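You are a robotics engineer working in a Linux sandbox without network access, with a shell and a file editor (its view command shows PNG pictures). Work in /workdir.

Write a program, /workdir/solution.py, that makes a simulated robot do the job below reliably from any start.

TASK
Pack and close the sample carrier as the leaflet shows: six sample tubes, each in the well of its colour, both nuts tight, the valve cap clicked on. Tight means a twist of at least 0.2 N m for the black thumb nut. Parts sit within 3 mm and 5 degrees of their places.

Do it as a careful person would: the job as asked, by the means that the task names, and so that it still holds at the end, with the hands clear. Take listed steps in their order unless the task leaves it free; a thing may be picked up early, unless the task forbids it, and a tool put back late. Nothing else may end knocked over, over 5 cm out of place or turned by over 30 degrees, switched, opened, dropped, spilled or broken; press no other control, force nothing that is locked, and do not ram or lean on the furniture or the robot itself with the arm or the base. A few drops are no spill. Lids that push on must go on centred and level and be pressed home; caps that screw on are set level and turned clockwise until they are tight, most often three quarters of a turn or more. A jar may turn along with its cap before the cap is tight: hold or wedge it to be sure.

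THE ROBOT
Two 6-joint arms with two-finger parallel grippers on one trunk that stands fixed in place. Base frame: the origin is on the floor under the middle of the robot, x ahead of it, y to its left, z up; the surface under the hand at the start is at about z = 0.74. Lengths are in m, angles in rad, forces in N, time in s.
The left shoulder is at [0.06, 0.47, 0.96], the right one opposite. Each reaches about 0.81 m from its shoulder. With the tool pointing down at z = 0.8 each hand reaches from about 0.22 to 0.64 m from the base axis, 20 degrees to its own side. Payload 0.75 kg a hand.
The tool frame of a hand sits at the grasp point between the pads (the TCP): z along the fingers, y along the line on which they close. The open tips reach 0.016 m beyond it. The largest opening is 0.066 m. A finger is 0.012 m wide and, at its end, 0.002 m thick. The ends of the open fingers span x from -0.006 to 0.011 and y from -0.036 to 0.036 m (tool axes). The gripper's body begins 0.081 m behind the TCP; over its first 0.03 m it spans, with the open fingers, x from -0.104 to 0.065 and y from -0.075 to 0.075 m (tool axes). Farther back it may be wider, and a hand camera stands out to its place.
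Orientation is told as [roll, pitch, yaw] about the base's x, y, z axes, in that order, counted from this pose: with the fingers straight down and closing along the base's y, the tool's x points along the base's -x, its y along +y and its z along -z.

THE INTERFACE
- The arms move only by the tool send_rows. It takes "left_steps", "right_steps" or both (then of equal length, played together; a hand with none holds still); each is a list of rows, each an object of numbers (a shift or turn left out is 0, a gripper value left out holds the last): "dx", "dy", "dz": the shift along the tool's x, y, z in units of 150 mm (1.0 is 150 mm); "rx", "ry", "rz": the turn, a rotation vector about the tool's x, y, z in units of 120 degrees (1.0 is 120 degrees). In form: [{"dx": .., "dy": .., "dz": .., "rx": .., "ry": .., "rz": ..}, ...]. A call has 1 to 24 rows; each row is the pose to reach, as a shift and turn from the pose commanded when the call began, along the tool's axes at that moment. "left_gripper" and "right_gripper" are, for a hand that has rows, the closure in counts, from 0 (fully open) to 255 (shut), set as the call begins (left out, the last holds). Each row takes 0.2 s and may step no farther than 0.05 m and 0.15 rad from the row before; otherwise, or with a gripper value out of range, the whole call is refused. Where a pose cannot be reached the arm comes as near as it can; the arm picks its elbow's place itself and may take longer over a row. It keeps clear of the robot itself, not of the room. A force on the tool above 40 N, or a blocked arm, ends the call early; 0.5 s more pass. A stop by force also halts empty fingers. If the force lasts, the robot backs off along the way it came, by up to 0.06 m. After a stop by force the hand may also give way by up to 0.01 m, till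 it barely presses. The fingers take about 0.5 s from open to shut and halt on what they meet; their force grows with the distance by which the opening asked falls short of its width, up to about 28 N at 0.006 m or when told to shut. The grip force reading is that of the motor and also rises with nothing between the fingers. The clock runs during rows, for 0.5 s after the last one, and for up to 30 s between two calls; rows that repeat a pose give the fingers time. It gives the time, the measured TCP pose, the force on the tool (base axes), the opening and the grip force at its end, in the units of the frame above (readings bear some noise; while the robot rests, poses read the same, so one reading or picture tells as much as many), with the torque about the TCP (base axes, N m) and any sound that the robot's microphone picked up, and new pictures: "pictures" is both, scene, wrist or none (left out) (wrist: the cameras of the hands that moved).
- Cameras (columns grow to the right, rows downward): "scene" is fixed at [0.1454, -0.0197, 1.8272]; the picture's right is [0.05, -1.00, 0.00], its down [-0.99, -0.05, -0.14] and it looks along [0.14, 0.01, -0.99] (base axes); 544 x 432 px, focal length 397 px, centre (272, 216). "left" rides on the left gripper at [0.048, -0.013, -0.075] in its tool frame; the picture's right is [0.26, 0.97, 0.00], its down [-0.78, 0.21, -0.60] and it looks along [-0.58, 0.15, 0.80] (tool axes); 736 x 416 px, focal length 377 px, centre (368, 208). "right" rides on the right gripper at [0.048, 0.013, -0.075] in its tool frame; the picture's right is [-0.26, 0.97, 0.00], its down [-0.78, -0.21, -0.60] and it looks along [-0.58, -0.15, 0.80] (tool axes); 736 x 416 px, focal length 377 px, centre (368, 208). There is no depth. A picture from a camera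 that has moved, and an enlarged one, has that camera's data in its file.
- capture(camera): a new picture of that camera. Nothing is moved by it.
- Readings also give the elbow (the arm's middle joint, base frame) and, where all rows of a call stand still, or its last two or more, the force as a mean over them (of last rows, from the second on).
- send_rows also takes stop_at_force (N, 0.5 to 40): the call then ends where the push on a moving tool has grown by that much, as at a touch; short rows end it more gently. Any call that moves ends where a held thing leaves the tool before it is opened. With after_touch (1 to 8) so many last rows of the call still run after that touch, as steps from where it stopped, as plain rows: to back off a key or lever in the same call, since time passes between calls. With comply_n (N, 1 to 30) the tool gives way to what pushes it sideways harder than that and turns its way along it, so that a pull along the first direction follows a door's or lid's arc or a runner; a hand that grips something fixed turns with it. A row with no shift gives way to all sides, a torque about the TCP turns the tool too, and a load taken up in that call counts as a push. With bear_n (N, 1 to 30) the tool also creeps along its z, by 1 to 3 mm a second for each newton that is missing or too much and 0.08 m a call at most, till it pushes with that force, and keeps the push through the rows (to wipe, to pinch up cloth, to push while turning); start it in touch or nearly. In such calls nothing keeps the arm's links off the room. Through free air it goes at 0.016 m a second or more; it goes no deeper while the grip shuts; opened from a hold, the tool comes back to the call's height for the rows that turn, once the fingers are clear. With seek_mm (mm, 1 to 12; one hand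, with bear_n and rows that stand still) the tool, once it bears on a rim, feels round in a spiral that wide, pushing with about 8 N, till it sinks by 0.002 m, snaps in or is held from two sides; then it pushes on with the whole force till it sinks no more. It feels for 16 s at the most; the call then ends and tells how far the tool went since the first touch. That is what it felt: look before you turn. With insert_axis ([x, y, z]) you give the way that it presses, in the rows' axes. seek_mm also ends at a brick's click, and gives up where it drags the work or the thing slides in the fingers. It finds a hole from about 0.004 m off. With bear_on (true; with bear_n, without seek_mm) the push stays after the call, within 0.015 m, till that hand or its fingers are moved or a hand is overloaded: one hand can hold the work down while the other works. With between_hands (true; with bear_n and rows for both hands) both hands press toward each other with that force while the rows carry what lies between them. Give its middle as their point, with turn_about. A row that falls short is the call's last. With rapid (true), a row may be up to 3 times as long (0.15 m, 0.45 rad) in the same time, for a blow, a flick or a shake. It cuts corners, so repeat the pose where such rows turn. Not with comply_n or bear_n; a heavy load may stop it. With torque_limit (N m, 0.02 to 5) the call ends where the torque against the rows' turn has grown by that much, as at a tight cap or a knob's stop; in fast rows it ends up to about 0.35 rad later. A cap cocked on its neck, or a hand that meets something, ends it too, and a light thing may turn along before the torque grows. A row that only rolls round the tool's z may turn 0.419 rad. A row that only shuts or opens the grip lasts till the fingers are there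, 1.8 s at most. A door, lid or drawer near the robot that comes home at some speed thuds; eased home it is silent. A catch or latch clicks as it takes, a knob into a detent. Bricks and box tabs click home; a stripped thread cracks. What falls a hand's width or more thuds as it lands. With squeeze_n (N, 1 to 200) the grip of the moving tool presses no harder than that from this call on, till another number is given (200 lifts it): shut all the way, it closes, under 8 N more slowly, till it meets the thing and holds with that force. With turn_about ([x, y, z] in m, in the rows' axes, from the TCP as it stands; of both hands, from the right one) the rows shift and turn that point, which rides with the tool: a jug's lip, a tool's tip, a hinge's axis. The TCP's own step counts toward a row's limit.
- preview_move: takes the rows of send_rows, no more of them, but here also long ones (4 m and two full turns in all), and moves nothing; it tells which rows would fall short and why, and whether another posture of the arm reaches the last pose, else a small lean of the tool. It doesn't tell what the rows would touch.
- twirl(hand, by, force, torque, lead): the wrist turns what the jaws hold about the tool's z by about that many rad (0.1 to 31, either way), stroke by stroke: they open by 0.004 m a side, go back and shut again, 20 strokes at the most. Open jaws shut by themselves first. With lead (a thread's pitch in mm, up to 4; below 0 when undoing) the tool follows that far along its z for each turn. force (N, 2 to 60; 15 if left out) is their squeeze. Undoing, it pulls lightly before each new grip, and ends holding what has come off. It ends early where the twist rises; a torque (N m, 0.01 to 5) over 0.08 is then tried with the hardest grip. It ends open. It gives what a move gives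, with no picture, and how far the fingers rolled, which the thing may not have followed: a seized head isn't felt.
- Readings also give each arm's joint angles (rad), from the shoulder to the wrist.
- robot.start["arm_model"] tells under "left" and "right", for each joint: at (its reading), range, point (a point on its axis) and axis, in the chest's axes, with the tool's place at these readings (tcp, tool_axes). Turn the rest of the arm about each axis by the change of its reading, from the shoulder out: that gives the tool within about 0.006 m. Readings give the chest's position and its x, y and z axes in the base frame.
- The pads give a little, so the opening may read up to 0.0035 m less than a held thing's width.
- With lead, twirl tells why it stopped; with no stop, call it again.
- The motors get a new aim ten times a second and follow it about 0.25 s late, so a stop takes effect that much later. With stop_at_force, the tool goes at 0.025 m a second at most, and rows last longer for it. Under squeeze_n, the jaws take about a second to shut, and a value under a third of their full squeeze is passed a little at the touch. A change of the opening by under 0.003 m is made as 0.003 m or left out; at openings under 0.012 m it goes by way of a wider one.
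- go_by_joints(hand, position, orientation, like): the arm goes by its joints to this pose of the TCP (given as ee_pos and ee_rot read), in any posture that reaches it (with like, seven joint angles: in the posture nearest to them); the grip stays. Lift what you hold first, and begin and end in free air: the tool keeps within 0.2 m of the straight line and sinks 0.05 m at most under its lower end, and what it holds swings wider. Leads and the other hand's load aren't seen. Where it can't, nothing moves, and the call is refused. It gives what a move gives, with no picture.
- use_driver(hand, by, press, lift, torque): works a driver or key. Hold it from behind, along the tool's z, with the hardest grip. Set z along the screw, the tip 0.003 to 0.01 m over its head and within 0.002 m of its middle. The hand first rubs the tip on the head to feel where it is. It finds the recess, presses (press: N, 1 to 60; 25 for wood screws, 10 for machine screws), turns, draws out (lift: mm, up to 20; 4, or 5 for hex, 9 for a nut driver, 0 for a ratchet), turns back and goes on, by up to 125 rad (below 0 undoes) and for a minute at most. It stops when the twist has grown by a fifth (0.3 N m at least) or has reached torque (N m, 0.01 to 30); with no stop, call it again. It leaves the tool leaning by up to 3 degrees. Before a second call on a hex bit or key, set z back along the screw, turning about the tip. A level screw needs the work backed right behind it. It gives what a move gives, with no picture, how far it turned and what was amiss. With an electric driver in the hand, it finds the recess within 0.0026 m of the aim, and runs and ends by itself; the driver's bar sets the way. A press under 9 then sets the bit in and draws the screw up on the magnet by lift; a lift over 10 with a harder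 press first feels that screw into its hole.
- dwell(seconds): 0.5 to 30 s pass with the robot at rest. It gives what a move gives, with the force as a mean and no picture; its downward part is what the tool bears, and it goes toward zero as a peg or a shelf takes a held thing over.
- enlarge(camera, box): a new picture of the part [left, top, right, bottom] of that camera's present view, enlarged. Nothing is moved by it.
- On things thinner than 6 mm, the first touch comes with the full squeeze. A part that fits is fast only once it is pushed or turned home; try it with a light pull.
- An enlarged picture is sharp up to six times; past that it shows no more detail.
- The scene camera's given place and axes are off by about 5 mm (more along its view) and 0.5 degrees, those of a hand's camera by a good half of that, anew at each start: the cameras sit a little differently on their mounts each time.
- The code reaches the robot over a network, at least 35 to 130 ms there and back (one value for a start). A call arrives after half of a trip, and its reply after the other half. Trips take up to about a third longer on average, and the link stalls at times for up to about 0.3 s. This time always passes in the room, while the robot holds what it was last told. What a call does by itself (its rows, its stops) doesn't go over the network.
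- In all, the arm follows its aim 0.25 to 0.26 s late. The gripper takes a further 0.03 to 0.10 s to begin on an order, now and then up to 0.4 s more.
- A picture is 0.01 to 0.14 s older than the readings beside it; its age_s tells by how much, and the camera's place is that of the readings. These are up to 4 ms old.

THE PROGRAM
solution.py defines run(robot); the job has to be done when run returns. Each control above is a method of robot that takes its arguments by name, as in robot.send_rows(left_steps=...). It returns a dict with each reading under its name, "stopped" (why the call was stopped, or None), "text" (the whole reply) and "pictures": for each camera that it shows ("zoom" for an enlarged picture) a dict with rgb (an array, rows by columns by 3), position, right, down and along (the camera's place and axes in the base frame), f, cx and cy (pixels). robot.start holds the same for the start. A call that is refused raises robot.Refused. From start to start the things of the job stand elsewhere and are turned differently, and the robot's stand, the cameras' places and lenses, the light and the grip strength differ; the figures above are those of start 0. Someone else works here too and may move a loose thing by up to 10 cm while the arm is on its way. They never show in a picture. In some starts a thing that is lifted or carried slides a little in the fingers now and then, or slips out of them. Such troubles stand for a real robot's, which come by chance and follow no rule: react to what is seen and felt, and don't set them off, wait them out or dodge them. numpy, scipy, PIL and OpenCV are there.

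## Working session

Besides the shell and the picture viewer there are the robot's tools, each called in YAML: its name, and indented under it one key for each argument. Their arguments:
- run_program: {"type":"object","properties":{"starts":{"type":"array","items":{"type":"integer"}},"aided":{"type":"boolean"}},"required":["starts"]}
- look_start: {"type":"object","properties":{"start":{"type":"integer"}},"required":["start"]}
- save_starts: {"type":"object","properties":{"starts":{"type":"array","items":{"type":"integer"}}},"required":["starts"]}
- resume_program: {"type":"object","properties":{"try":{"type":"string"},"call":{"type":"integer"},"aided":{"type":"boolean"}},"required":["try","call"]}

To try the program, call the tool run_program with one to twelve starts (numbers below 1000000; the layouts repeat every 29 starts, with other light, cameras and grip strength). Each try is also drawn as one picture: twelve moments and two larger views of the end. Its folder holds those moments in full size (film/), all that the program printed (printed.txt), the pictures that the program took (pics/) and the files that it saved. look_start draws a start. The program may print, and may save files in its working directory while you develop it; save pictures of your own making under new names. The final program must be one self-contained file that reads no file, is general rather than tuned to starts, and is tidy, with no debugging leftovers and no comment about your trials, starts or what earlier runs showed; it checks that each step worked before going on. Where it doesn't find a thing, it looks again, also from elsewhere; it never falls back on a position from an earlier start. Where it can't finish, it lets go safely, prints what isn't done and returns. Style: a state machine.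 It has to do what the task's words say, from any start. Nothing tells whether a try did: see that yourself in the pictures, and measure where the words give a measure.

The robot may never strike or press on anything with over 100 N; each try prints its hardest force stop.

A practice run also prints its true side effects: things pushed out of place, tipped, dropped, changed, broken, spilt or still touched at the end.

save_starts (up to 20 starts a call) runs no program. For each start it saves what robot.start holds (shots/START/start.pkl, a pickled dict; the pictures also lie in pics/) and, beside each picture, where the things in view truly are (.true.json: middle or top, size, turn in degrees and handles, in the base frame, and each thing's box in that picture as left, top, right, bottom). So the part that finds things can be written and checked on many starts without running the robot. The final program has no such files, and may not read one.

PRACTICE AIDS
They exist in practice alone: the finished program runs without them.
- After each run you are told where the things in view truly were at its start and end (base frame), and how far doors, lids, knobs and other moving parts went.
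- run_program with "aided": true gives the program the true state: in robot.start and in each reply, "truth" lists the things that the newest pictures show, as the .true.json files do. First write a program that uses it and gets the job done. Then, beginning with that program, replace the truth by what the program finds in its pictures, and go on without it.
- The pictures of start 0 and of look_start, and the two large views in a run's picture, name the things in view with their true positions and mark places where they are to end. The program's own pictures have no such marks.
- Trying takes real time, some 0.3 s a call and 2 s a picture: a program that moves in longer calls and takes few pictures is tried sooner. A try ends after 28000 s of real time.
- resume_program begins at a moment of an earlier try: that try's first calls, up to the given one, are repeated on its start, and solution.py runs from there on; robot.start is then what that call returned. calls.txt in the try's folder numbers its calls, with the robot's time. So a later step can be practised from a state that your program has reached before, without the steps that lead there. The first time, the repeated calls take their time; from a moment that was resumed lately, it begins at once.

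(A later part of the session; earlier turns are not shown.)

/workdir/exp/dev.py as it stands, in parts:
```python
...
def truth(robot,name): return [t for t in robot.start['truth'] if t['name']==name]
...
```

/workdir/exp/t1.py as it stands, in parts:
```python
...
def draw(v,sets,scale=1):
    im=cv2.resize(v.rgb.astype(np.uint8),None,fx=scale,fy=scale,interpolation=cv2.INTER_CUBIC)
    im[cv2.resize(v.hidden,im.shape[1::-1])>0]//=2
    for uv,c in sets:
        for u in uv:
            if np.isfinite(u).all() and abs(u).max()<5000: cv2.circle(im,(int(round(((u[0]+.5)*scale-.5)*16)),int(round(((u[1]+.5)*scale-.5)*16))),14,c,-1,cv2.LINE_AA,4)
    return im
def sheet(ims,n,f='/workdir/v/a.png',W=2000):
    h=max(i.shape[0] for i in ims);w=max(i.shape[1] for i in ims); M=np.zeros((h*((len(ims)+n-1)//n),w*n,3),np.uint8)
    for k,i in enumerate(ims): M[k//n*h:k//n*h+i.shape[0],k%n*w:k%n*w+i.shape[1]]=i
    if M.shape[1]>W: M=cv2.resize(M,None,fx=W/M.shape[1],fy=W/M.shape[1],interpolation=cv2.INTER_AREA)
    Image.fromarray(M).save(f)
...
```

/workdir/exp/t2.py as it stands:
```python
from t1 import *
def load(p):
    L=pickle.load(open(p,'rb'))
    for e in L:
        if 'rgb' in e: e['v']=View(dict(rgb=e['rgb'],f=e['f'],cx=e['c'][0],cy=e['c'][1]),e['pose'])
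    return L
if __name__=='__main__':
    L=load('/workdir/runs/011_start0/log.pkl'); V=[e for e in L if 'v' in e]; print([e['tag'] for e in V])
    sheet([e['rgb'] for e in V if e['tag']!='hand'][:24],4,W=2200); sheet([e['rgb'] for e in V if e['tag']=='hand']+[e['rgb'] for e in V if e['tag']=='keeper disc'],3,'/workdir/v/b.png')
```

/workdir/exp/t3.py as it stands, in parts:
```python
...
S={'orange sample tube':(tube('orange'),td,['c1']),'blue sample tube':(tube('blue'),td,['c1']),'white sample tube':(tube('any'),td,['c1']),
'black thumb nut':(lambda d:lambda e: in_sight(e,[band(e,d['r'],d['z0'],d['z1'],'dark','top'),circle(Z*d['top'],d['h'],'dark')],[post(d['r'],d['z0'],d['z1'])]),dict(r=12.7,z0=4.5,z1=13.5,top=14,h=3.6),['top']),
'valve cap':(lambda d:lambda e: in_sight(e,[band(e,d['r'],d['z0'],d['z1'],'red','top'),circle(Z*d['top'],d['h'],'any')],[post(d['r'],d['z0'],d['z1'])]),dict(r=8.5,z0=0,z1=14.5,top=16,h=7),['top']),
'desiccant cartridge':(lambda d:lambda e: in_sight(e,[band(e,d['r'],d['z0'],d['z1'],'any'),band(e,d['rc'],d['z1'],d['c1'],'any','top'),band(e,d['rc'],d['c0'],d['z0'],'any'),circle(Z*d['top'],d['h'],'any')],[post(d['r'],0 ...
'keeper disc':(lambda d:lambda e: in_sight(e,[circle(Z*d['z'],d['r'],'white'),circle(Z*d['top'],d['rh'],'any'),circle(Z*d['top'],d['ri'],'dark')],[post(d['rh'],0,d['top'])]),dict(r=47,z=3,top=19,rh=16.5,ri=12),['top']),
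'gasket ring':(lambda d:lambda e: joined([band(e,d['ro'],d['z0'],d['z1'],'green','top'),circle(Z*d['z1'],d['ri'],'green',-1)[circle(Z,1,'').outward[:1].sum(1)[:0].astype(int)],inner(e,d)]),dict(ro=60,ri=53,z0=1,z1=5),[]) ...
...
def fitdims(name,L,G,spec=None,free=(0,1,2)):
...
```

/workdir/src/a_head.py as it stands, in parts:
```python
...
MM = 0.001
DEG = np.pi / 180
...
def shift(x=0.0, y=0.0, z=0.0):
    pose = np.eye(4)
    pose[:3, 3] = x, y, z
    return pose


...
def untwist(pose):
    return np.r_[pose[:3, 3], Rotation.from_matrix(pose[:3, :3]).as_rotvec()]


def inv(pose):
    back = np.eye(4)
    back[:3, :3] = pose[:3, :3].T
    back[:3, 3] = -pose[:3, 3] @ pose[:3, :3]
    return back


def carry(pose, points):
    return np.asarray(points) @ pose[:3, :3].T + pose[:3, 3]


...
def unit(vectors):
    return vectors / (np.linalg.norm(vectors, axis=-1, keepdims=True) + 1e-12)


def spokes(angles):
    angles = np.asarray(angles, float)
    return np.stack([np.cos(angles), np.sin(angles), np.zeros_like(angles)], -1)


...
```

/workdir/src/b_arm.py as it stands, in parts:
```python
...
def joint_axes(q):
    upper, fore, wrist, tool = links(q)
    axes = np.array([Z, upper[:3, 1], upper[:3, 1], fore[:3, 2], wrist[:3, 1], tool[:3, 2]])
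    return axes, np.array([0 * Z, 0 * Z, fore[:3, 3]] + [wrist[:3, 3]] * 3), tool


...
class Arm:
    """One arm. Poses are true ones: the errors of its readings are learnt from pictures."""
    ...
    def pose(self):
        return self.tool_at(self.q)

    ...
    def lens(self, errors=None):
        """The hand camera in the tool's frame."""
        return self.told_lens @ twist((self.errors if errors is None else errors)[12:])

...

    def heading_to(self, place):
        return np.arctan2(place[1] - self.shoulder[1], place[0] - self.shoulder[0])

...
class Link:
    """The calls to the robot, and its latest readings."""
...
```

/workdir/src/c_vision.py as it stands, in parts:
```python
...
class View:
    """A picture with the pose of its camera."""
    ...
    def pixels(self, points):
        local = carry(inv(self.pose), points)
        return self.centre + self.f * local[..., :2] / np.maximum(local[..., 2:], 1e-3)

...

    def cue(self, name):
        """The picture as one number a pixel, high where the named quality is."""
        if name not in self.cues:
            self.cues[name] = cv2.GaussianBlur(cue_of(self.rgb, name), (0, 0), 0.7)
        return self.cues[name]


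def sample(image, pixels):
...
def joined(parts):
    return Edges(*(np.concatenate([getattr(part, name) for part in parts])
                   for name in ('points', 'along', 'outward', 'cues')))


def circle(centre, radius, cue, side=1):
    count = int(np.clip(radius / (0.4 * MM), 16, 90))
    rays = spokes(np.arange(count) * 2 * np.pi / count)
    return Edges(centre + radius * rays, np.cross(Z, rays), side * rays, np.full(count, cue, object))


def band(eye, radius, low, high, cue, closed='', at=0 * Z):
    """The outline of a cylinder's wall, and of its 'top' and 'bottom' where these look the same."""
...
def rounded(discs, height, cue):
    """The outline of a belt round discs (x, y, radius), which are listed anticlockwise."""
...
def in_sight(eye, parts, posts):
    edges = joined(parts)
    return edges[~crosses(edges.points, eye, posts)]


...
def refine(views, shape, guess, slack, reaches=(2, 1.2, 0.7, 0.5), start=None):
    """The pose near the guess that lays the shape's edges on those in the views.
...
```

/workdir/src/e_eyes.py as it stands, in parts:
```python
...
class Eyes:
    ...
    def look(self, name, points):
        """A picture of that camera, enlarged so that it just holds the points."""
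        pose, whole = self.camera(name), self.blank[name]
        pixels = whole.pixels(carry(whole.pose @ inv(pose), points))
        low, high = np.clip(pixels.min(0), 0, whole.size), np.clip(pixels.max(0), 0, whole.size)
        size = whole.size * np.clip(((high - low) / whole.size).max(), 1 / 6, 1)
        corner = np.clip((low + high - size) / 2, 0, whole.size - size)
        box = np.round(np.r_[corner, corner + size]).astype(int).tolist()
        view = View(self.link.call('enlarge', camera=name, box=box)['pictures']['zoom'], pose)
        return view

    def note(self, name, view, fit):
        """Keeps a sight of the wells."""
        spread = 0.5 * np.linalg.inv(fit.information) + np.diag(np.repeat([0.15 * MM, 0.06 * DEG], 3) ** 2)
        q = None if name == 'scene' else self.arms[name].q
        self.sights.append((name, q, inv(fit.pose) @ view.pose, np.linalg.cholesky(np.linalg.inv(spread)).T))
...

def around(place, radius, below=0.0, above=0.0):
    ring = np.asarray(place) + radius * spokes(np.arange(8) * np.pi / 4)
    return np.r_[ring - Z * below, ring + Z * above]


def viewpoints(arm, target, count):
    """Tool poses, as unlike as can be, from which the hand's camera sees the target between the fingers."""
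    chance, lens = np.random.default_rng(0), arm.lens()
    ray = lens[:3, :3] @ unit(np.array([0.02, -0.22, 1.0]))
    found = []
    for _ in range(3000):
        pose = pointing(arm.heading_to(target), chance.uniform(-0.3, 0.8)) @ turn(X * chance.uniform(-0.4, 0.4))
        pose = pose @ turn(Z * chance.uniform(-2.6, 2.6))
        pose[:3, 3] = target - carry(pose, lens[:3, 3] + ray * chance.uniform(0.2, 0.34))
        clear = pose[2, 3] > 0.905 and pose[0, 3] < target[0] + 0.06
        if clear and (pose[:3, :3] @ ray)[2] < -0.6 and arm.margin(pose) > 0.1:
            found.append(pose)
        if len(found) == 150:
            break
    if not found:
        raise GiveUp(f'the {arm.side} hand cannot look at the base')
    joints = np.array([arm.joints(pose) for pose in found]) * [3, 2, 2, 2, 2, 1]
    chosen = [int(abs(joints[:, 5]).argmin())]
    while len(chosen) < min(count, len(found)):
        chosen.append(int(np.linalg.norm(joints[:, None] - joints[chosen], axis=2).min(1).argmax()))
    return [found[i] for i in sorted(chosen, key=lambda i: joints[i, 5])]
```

View /workdir/v/a.png

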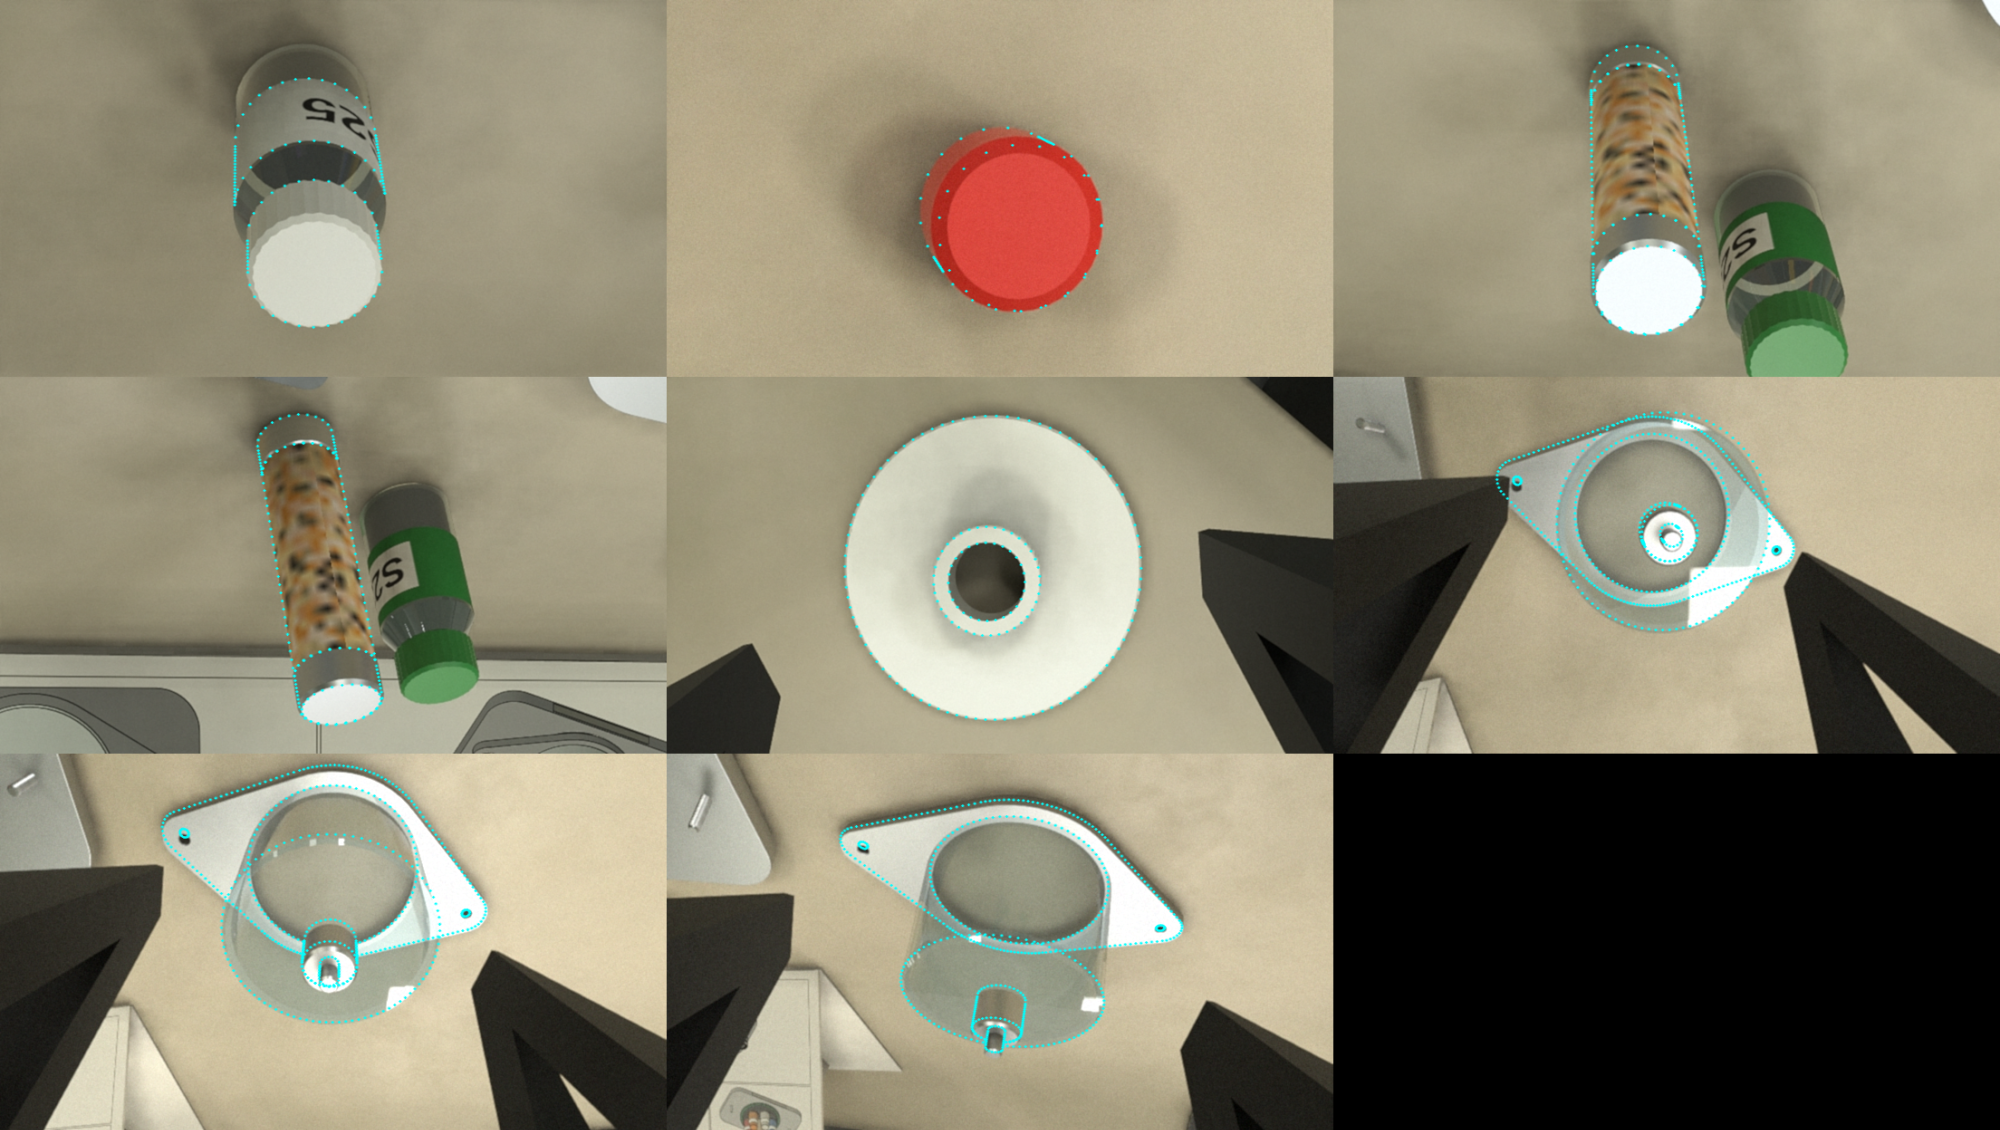

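View /workdir/v/b.png

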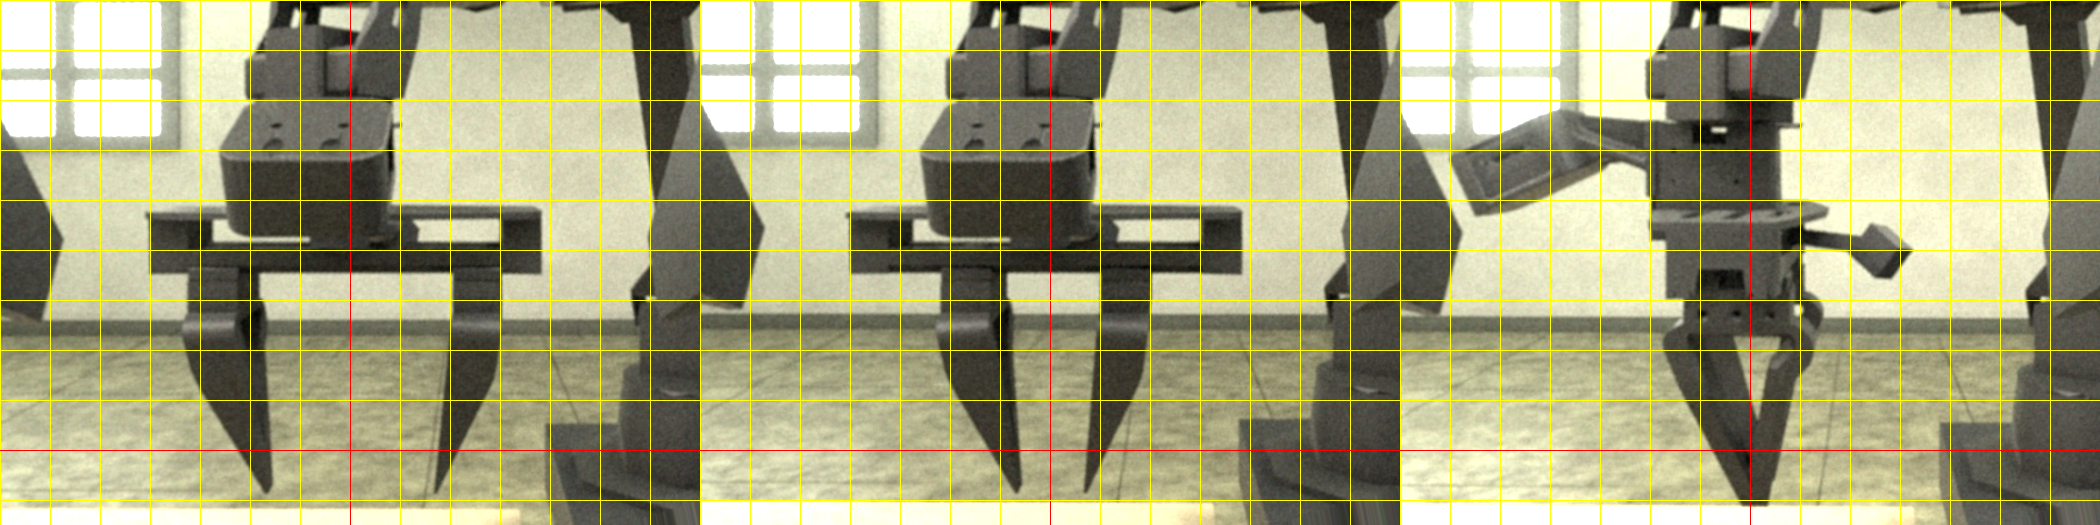

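```bash
cd /workdir/exp; cat > t4.py <<'E'
from t3 import *
G=shift(.0033,-.0015,-.0014)
E_=[e for e in L if e['tag']=='carrier bell']; V=[e['v'] for e in E_]; T=G@E_[0]['T']
holes=lambda e: joined([circle(X*k*.095+Z*.006,.0036,'dark') for k in(1,-1)])
f=refine(V,holes,T,[.005,.005,.0005,1e-5,1e-5,.02],(5,4,3,2,1,.7)); print(untwist(inv(T)@f.pose)*1000,f.support)
G=f.pose@inv(E_[0]['T'])
mk,d,fx=S['carrier bell']; d.update(h=3.6,ri=52.6,rb=13,rs=4.5,g=85,b=106)
o=fitdims('carrier bell',L,G,free=(0,1))
def side(v,T,z0=-.005,z1=.125,w=.075):
    e=carry(inv(T),v.eye); t=unit(np.array([-e[1],e[0],0])); u,z=np.meshgrid(np.arange(-w,w,.00025),np.arange(z1,z0,-.00025))
    im=sample(v.rgb,v.pixels(carry(T,u[...,None]*t+z[...,None]*Z))).astype(np.uint8)
    for k in np.arange(0,z1,.01): im[int(round((z1-k)/.00025)),::3]=(255,0,0)
    for k in np.arange(-.07,w,.01): im[::3,int(round((k+w)/.00025))]=(255,0,0)
    return im
sheet([cv2.resize(i[:,120:620],None,fx=1.3,fy=1.3) for i in o]+[side(V[2],f.pose)],2)
E
python3 t4.py
```

```text
[ 0.37  2.14  1.03 -0.    0.    2.01] 0.6875
carrier bell {'s': 95.0, 're': 13.87, 'rm': 63.94, 'f': 7.01, 'h': 3.19, 'ri': 52.95, 'g': 85.36, 'rg': 57.02, 'rb': 12.64, 'b': 109.47, 'rs': 4.92, 'top': 119.89} off [ 0.36 -0.46  0.   -1.93] res 0.11 views [ 0.05  0.17  0.58  0.15  0.17 -0.08]
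```

View /workdir/v/a.png

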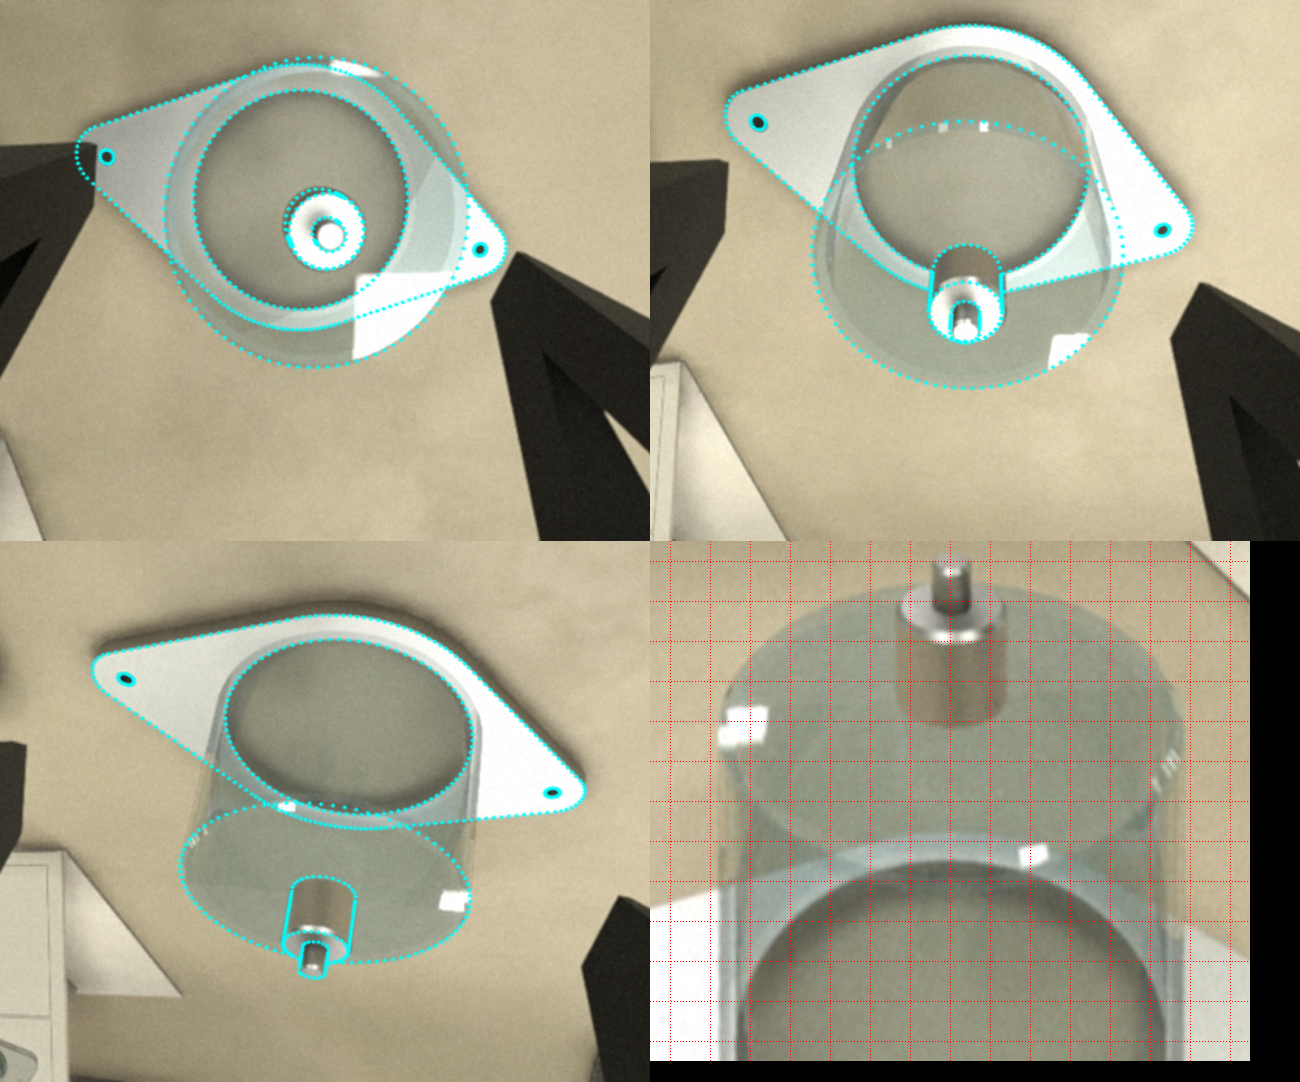

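```bash
cd /workdir; cat > src/d_parts.py <<'E'

# ---------------------------------------------------------------- the parts (origins under their middles)

PLATE_TOP, BLOCK_TOP, WELL_FLOOR, STUD_TOP = 0.015, 0.033, 0.016, 0.038
WELLS = 0.035 * spokes((30 + 60 * np.arange(6)) * DEG)
STUDS = np.array([[0.095, 0, 0], [-0.095, 0, 0]])
COLOURS = ('red', 'yellow', 'green', 'blue', 'white', 'orange')


def post(radius, low, high, at=0 * Z):
    return at[0], at[1], radius, low, high


def cores(posts):
    """The posts a little shrunk, so that they do not hide their own edges."""
    return [(x, y, radius - 0.5 * MM, low + 0.4 * MM, high - 0.6 * MM) for x, y, radius, low, high in posts]


def slab(length, width, height, radius):
    """Posts that fill a rounded box."""
    xs, ys = (np.linspace(radius - size / 2, size / 2 - radius, int(size / radius)) for size in (length, width))
    return [(x, y, radius, 0, height) for x in xs for y in ys]


def corners(length, width, radius):
    return [(x * (length / 2 - radius), y * (width / 2 - radius), radius) for x, y in ((1, 1), (-1, 1), (-1, -1), (1, -1))]


def well_rings(eye):
    return joined([circle(well + Z * 0.0334, radius, 'bright', side) for well in WELLS
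                   for radius, side in ((0.0170, 1), (0.0151, -1))])


BASE_POSTS = [post(0.052, 0, BLOCK_TOP)] + [post(0.003, 0, STUD_TOP, stud) for stud in STUDS]


def base_shape(eye):
    studs = [band(eye, 0.0029, PLATE_TOP, 0.0374, 'any', 'top', stud) for stud in STUDS]
    return in_sight(eye, [well_rings(eye), rounded(corners(0.228, 0.136, 0.03), PLATE_TOP, 'any'), *studs,
                          band(eye, 0.0519, PLATE_TOP, BLOCK_TOP, 'dark', 'top')], cores(BASE_POSTS))


def gasket_shape(eye):
    inner = circle(Z * 0.004, 0.0526, 'green', -1)
    inner.points[inner.outward @ eye > -0.0526, 2] = 0.002
    return joined([band(eye, 0.0598, 0.002, 0.004, 'green', 'top bottom'), inner])


TUBE_POSTS = [post(0.0137, 0, 0.043), post(0.0114, 0.043, 0.062)]


def tube_shape(cue):
    def shape(eye):
        return in_sight(eye, [band(eye, 0.01135, 0.0508, 0.0615, cue, 'top'), band(eye, 0.0137, 0.0173, 0.0413, cue)],
                        cores([post(0.0137, 0, 0.0413), post(0.01135, 0.0508, 0.062)]))
    return shape


def desiccant_shape(eye):
    return in_sight(eye, [band(eye, 0.0105, 0.0002, 0.0099, 'any'), band(eye, 0.0105, 0.0099, 0.0738, 'any'),
                          band(eye, 0.0105, 0.0738, 0.0836, 'any'), circle(Z * 0.084, 0.010, 'any')],
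                    cores([post(0.0105, 0, 0.084)]))


KEEPER_POSTS = [post(0.047, 0, 0.003), post(0.016, 0.003, 0.019)]


def keeper_shape(eye):
    return in_sight(eye, [circle(Z * 0.003, 0.0471, 'any'), circle(Z * 0.019, 0.0158, 'any'),
                          circle(Z * 0.019, 0.0114, 'dark')], cores(KEEPER_POSTS[1:]))


FLANGE_TOP = 0.008
KNOB_POSTS = [post(0.013, 0.086, 0.111), post(0.005, 0.111, 0.121)]
BELL_POSTS = [post(0.057, 0, 0.086), *KNOB_POSTS] + [post(0.064 - 0.05 * share, 0, FLANGE_TOP, stud * share)
                                                     for stud in STUDS for share in (0, 0.4, 0.7, 1)]


def flange_shape(eye):
    outline = rounded([(0.095, 0, 0.0139), (0, 0, 0.064), (-0.095, 0, 0.0139), (0, 0, 0.064)], FLANGE_TOP, 'any')
    holes = [circle(stud + Z * FLANGE_TOP, 0.0033, 'dark') for stud in STUDS]
    return in_sight(eye, [outline, *holes, circle(Z * FLANGE_TOP, 0.053, 'bright', -1)], cores(KNOB_POSTS))


def bell_shape(eye):
    return joined([flange_shape(eye), in_sight(eye, [
        circle(Z * 0.0864, 0.057, 'any'), band(eye, 0.0128, 0.0864, 0.1105, 'any', 'top'),
        band(eye, 0.0049, 0.111, 0.1205, 'any', 'top')], cores(KNOB_POSTS))])


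def nut_shape(eye):
    return joined([band(eye, 0.0129, 0.0054, 0.0137, 'dark', 'top'), circle(Z * 0.014, 0.0033, 'dark')])


def cap_shape(eye):
    return band(eye, 0.00847, 0.0, 0.0143, 'red', 'top bottom')


@dataclass
class Part:
    """width: across the place that is gripped; tips: how high on the part the fingertips come."""
    name: str
    shape: object
    posts: list
    width: float = 0.0
    tips: float = 0.0
    mass: float = 0.03
    pose: np.ndarray = None
    packed: bool = False

    @property
    def height(self):
        return max(high for *_, high in self.posts)

    @property
    def radius(self):
        return max(np.hypot(x, y) + radius for x, y, radius, *_ in self.posts)

    @property
    def place(self):
        return self.pose[:3, 3]

    def bounds(self, pose, spare):
        return carry(pose, around(0 * Z, self.radius + spare, spare, self.height + spare))

    def posts_at(self, pose):
        posts = np.array(self.posts)
        feet = carry(pose, np.c_[posts[:, :2], posts[:, 3]])
        return np.c_[feet[:, :2], posts[:, 2], feet[:, 2], feet[:, 2] + posts[:, 4] - posts[:, 3]]


def all_parts():
    parts = [Part('base', base_shape, BASE_POSTS + slab(0.232, 0.14, PLATE_TOP, 0.025)),
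             Part('gasket', gasket_shape, [post(0.06, 0, 0.006)], 0.007, 0.002),
             *[Part(f'{colour} tube', tube_shape('any' if colour == 'white' else colour), TUBE_POSTS, 0.023, 0.0495)
               for colour in COLOURS],
             Part('desiccant', desiccant_shape, [post(0.011, 0, 0.084)], 0.021, 0.068),
             Part('keeper', keeper_shape, KEEPER_POSTS, 0.032, 0.006),
             Part('bell', bell_shape, BELL_POSTS, 0.026, 0.090, 0.3),
             *[Part(name, nut_shape, [post(0.013, 0, 0.014)], 0.026, 0.005) for name in ('first nut', 'second nut')],
             Part('valve cap', cap_shape, [post(0.0085, 0, 0.016)], 0.017, 0.004)]
    return {part.name: part for part in parts}


# ---------------------------------------------------------------- the hand's own bulk (tool frame)

TIP = 0.016


def hand_blocks(gap):
    """Convex blocks, each as two rectangles (z, x from, x to, y from, y to)."""
    finger = [(TIP, -0.006, 0.007, 0, 0.002), (-0.032, -0.021, 0.021, 0.002, 0.022),
              (-0.05, -0.027, 0.027, 0.003, 0.027), (-0.072, -0.022, 0.022, 0.003, 0.027)]
    blocks = [((-0.071, -0.022, 0.022, -0.078, 0.078), (-0.098, -0.024, 0.033, -0.078, 0.078)),
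              ((-0.098, -0.036, 0.026, -0.03, 0.03), (-0.21, -0.04, 0.04, -0.04, 0.04)),
              ((-0.067, 0.04, 0.066, -0.024, 0.024), (-0.092, 0.04, 0.066, -0.024, 0.024)),
              ((-0.093, -0.112, -0.08, -0.025, 0.025), (-0.137, -0.122, -0.036, -0.025, 0.025))]
    for side in (1, -1):
        levels = [(z, x0, x1, side * (gap / 2 + y0), side * (gap / 2 + y1)) for z, x0, x1, y0, y1 in finger]
        blocks += zip(levels, levels[1:])
    return np.array([[[(x, y, z) for x in (x0, x1) for y in (y0, y1)] for z, x0, x1, y0, y1 in block]
                     for block in blocks]).reshape(-1, 8, 3)


def hand_points(gap):
    """Points along the edges of those blocks."""
    pairs = [(i, i | bit) for i in range(8) for bit in (1, 2, 4) if not i & bit]
    return np.concatenate([np.linspace(block[i], block[j], int(np.linalg.norm(block[i] - block[j]) / 0.012) + 2)
                           for block in hand_blocks(gap) for i, j in pairs])


def clearance(points, posts):
    """The least distance from the points to the posts."""
    aside = np.hypot(points[:, :1] - posts[:, 0], points[:, 1:2] - posts[:, 1]) - posts[:, 2]
    above = points[:, 2:] - posts[:, 4]
    return float(np.where((aside > 0) & (above > 0), np.hypot(aside, above), np.maximum(aside, above)).min())

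E
python3 - <<'E'
s=open('/workdir/src/c_vision.py').read()
s=s.replace('''    def cue(self, name):''','''    def hide(self, points):
        """Marks what lies behind the convex hull of the points."""
        local = carry(inv(self.pose), points)
        front, back = local[local[:, 2] > 0.004], local[local[:, 2] <= 0.004]
        cuts = front[:, None] + (back - front[:, None]) * ((front[:, None, 2:] - 0.004) / (front[:, None, 2:] - back[:, 2:]))
        local = np.r_[front, cuts.reshape(-1, 3)]
        if len(local):
            hull = cv2.convexHull(np.int32(self.centre + self.f * local[:, :2] / local[:, 2:]))
            cv2.fillConvexPoly(self.hidden, hull, 1.0)
            cv2.polylines(self.hidden, [hull], True, 1.0, 5)

    def cue(self, name):''')
open('/workdir/src/c_vision.py','w').write(s)
s=open('/workdir/src/e_eyes.py').read()
s=s.replace('''['pictures']['zoom'], pose)
        return view
''','''['pictures']['zoom'], pose)
        for arm in self.arms.values():
            blocks = carry(arm.pose, hand_blocks(arm.gap))
            for block in blocks[4:] if arm.side == name else [*blocks, *arm.link_blocks()]:
                view.hide(block)
        return view
''')
a=s.index('def around'); b=s.index('def viewpoints'); ar=s[a:b]; s=s[:a]+s[b:]
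open('/workdir/src/e_eyes.py','w').write(s)
open('/workdir/src/a_head.py','a').write('\n'+ar.rstrip()+'\n\n')
s=open('/workdir/src/b_arm.py').read()
s=s.replace('''    def heading_to(''','''    def link_blocks(self):
        """Points round the upper arm and round the forearm."""
        joints = joint_axes(self.q + self.errors[:6])[1][1:4] + self.shoulder
        ball = 0.042 * np.r_[spokes(np.arange(6) * 60 * DEG), [Z, -Z]]
        return [np.r_[first + ball, second + ball] for first, second in zip(joints, joints[1:])]

    def heading_to(''')
open('/workdir/src/b_arm.py','w').write(s)
E
cat > exp/t5.py <<'E'
from t2 import *
L=pickle.load(open('/workdir/runs/005_start2/log.pkl','rb'))
class R: start=L[0]['rep']
link=Link(R); a=Arm(link,'left'); ims=[]
E=[e for e in L if 'left' in e['rep'].get('pictures',{})]
for e in E[2:5]:
    link.reply=e['rep'] if 'left_ee_pos' in e['rep'] else e['at']; v=View(e['rep']['pictures']['left'],a.pose@a.lens()); v.rgb=np.clip(v.rgb*2,0,255)
    for b in carry(a.pose,hand_blocks(a.gap))[4:]: v.hide(b)
    ims.append(draw(v,[]))
for s in (0,2,9):
    R.start=pickle.load(open(f'/workdir/shots/{s}/start.pkl','rb')); link=Link(R); v=View(R.start['pictures']['scene'])
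    for side in('left','right'):
        a=Arm(link,side)
        for b in [*carry(a.pose,hand_blocks(a.gap)),*a.link_blocks()]: v.hide(b)
    v.rgb=np.clip(v.rgb*1.5,0,255); ims.append(draw(v,[]))
sheet(ims,3)
import json
T=json.load(open('/workdir/truth.json'))
for s in T:
    l=[t for t in T[s] if 'leaflet' in t['name']]
    if l: print(s,l[0]['centre'],l[0]['yaw'],max(t['centre'][0] for t in T[s] if 'tube' in t['name']))
E
cd exp; python3 t5.py
```

```text
31 [0.72, 0.23, 0.873] -86.0 0.567
```

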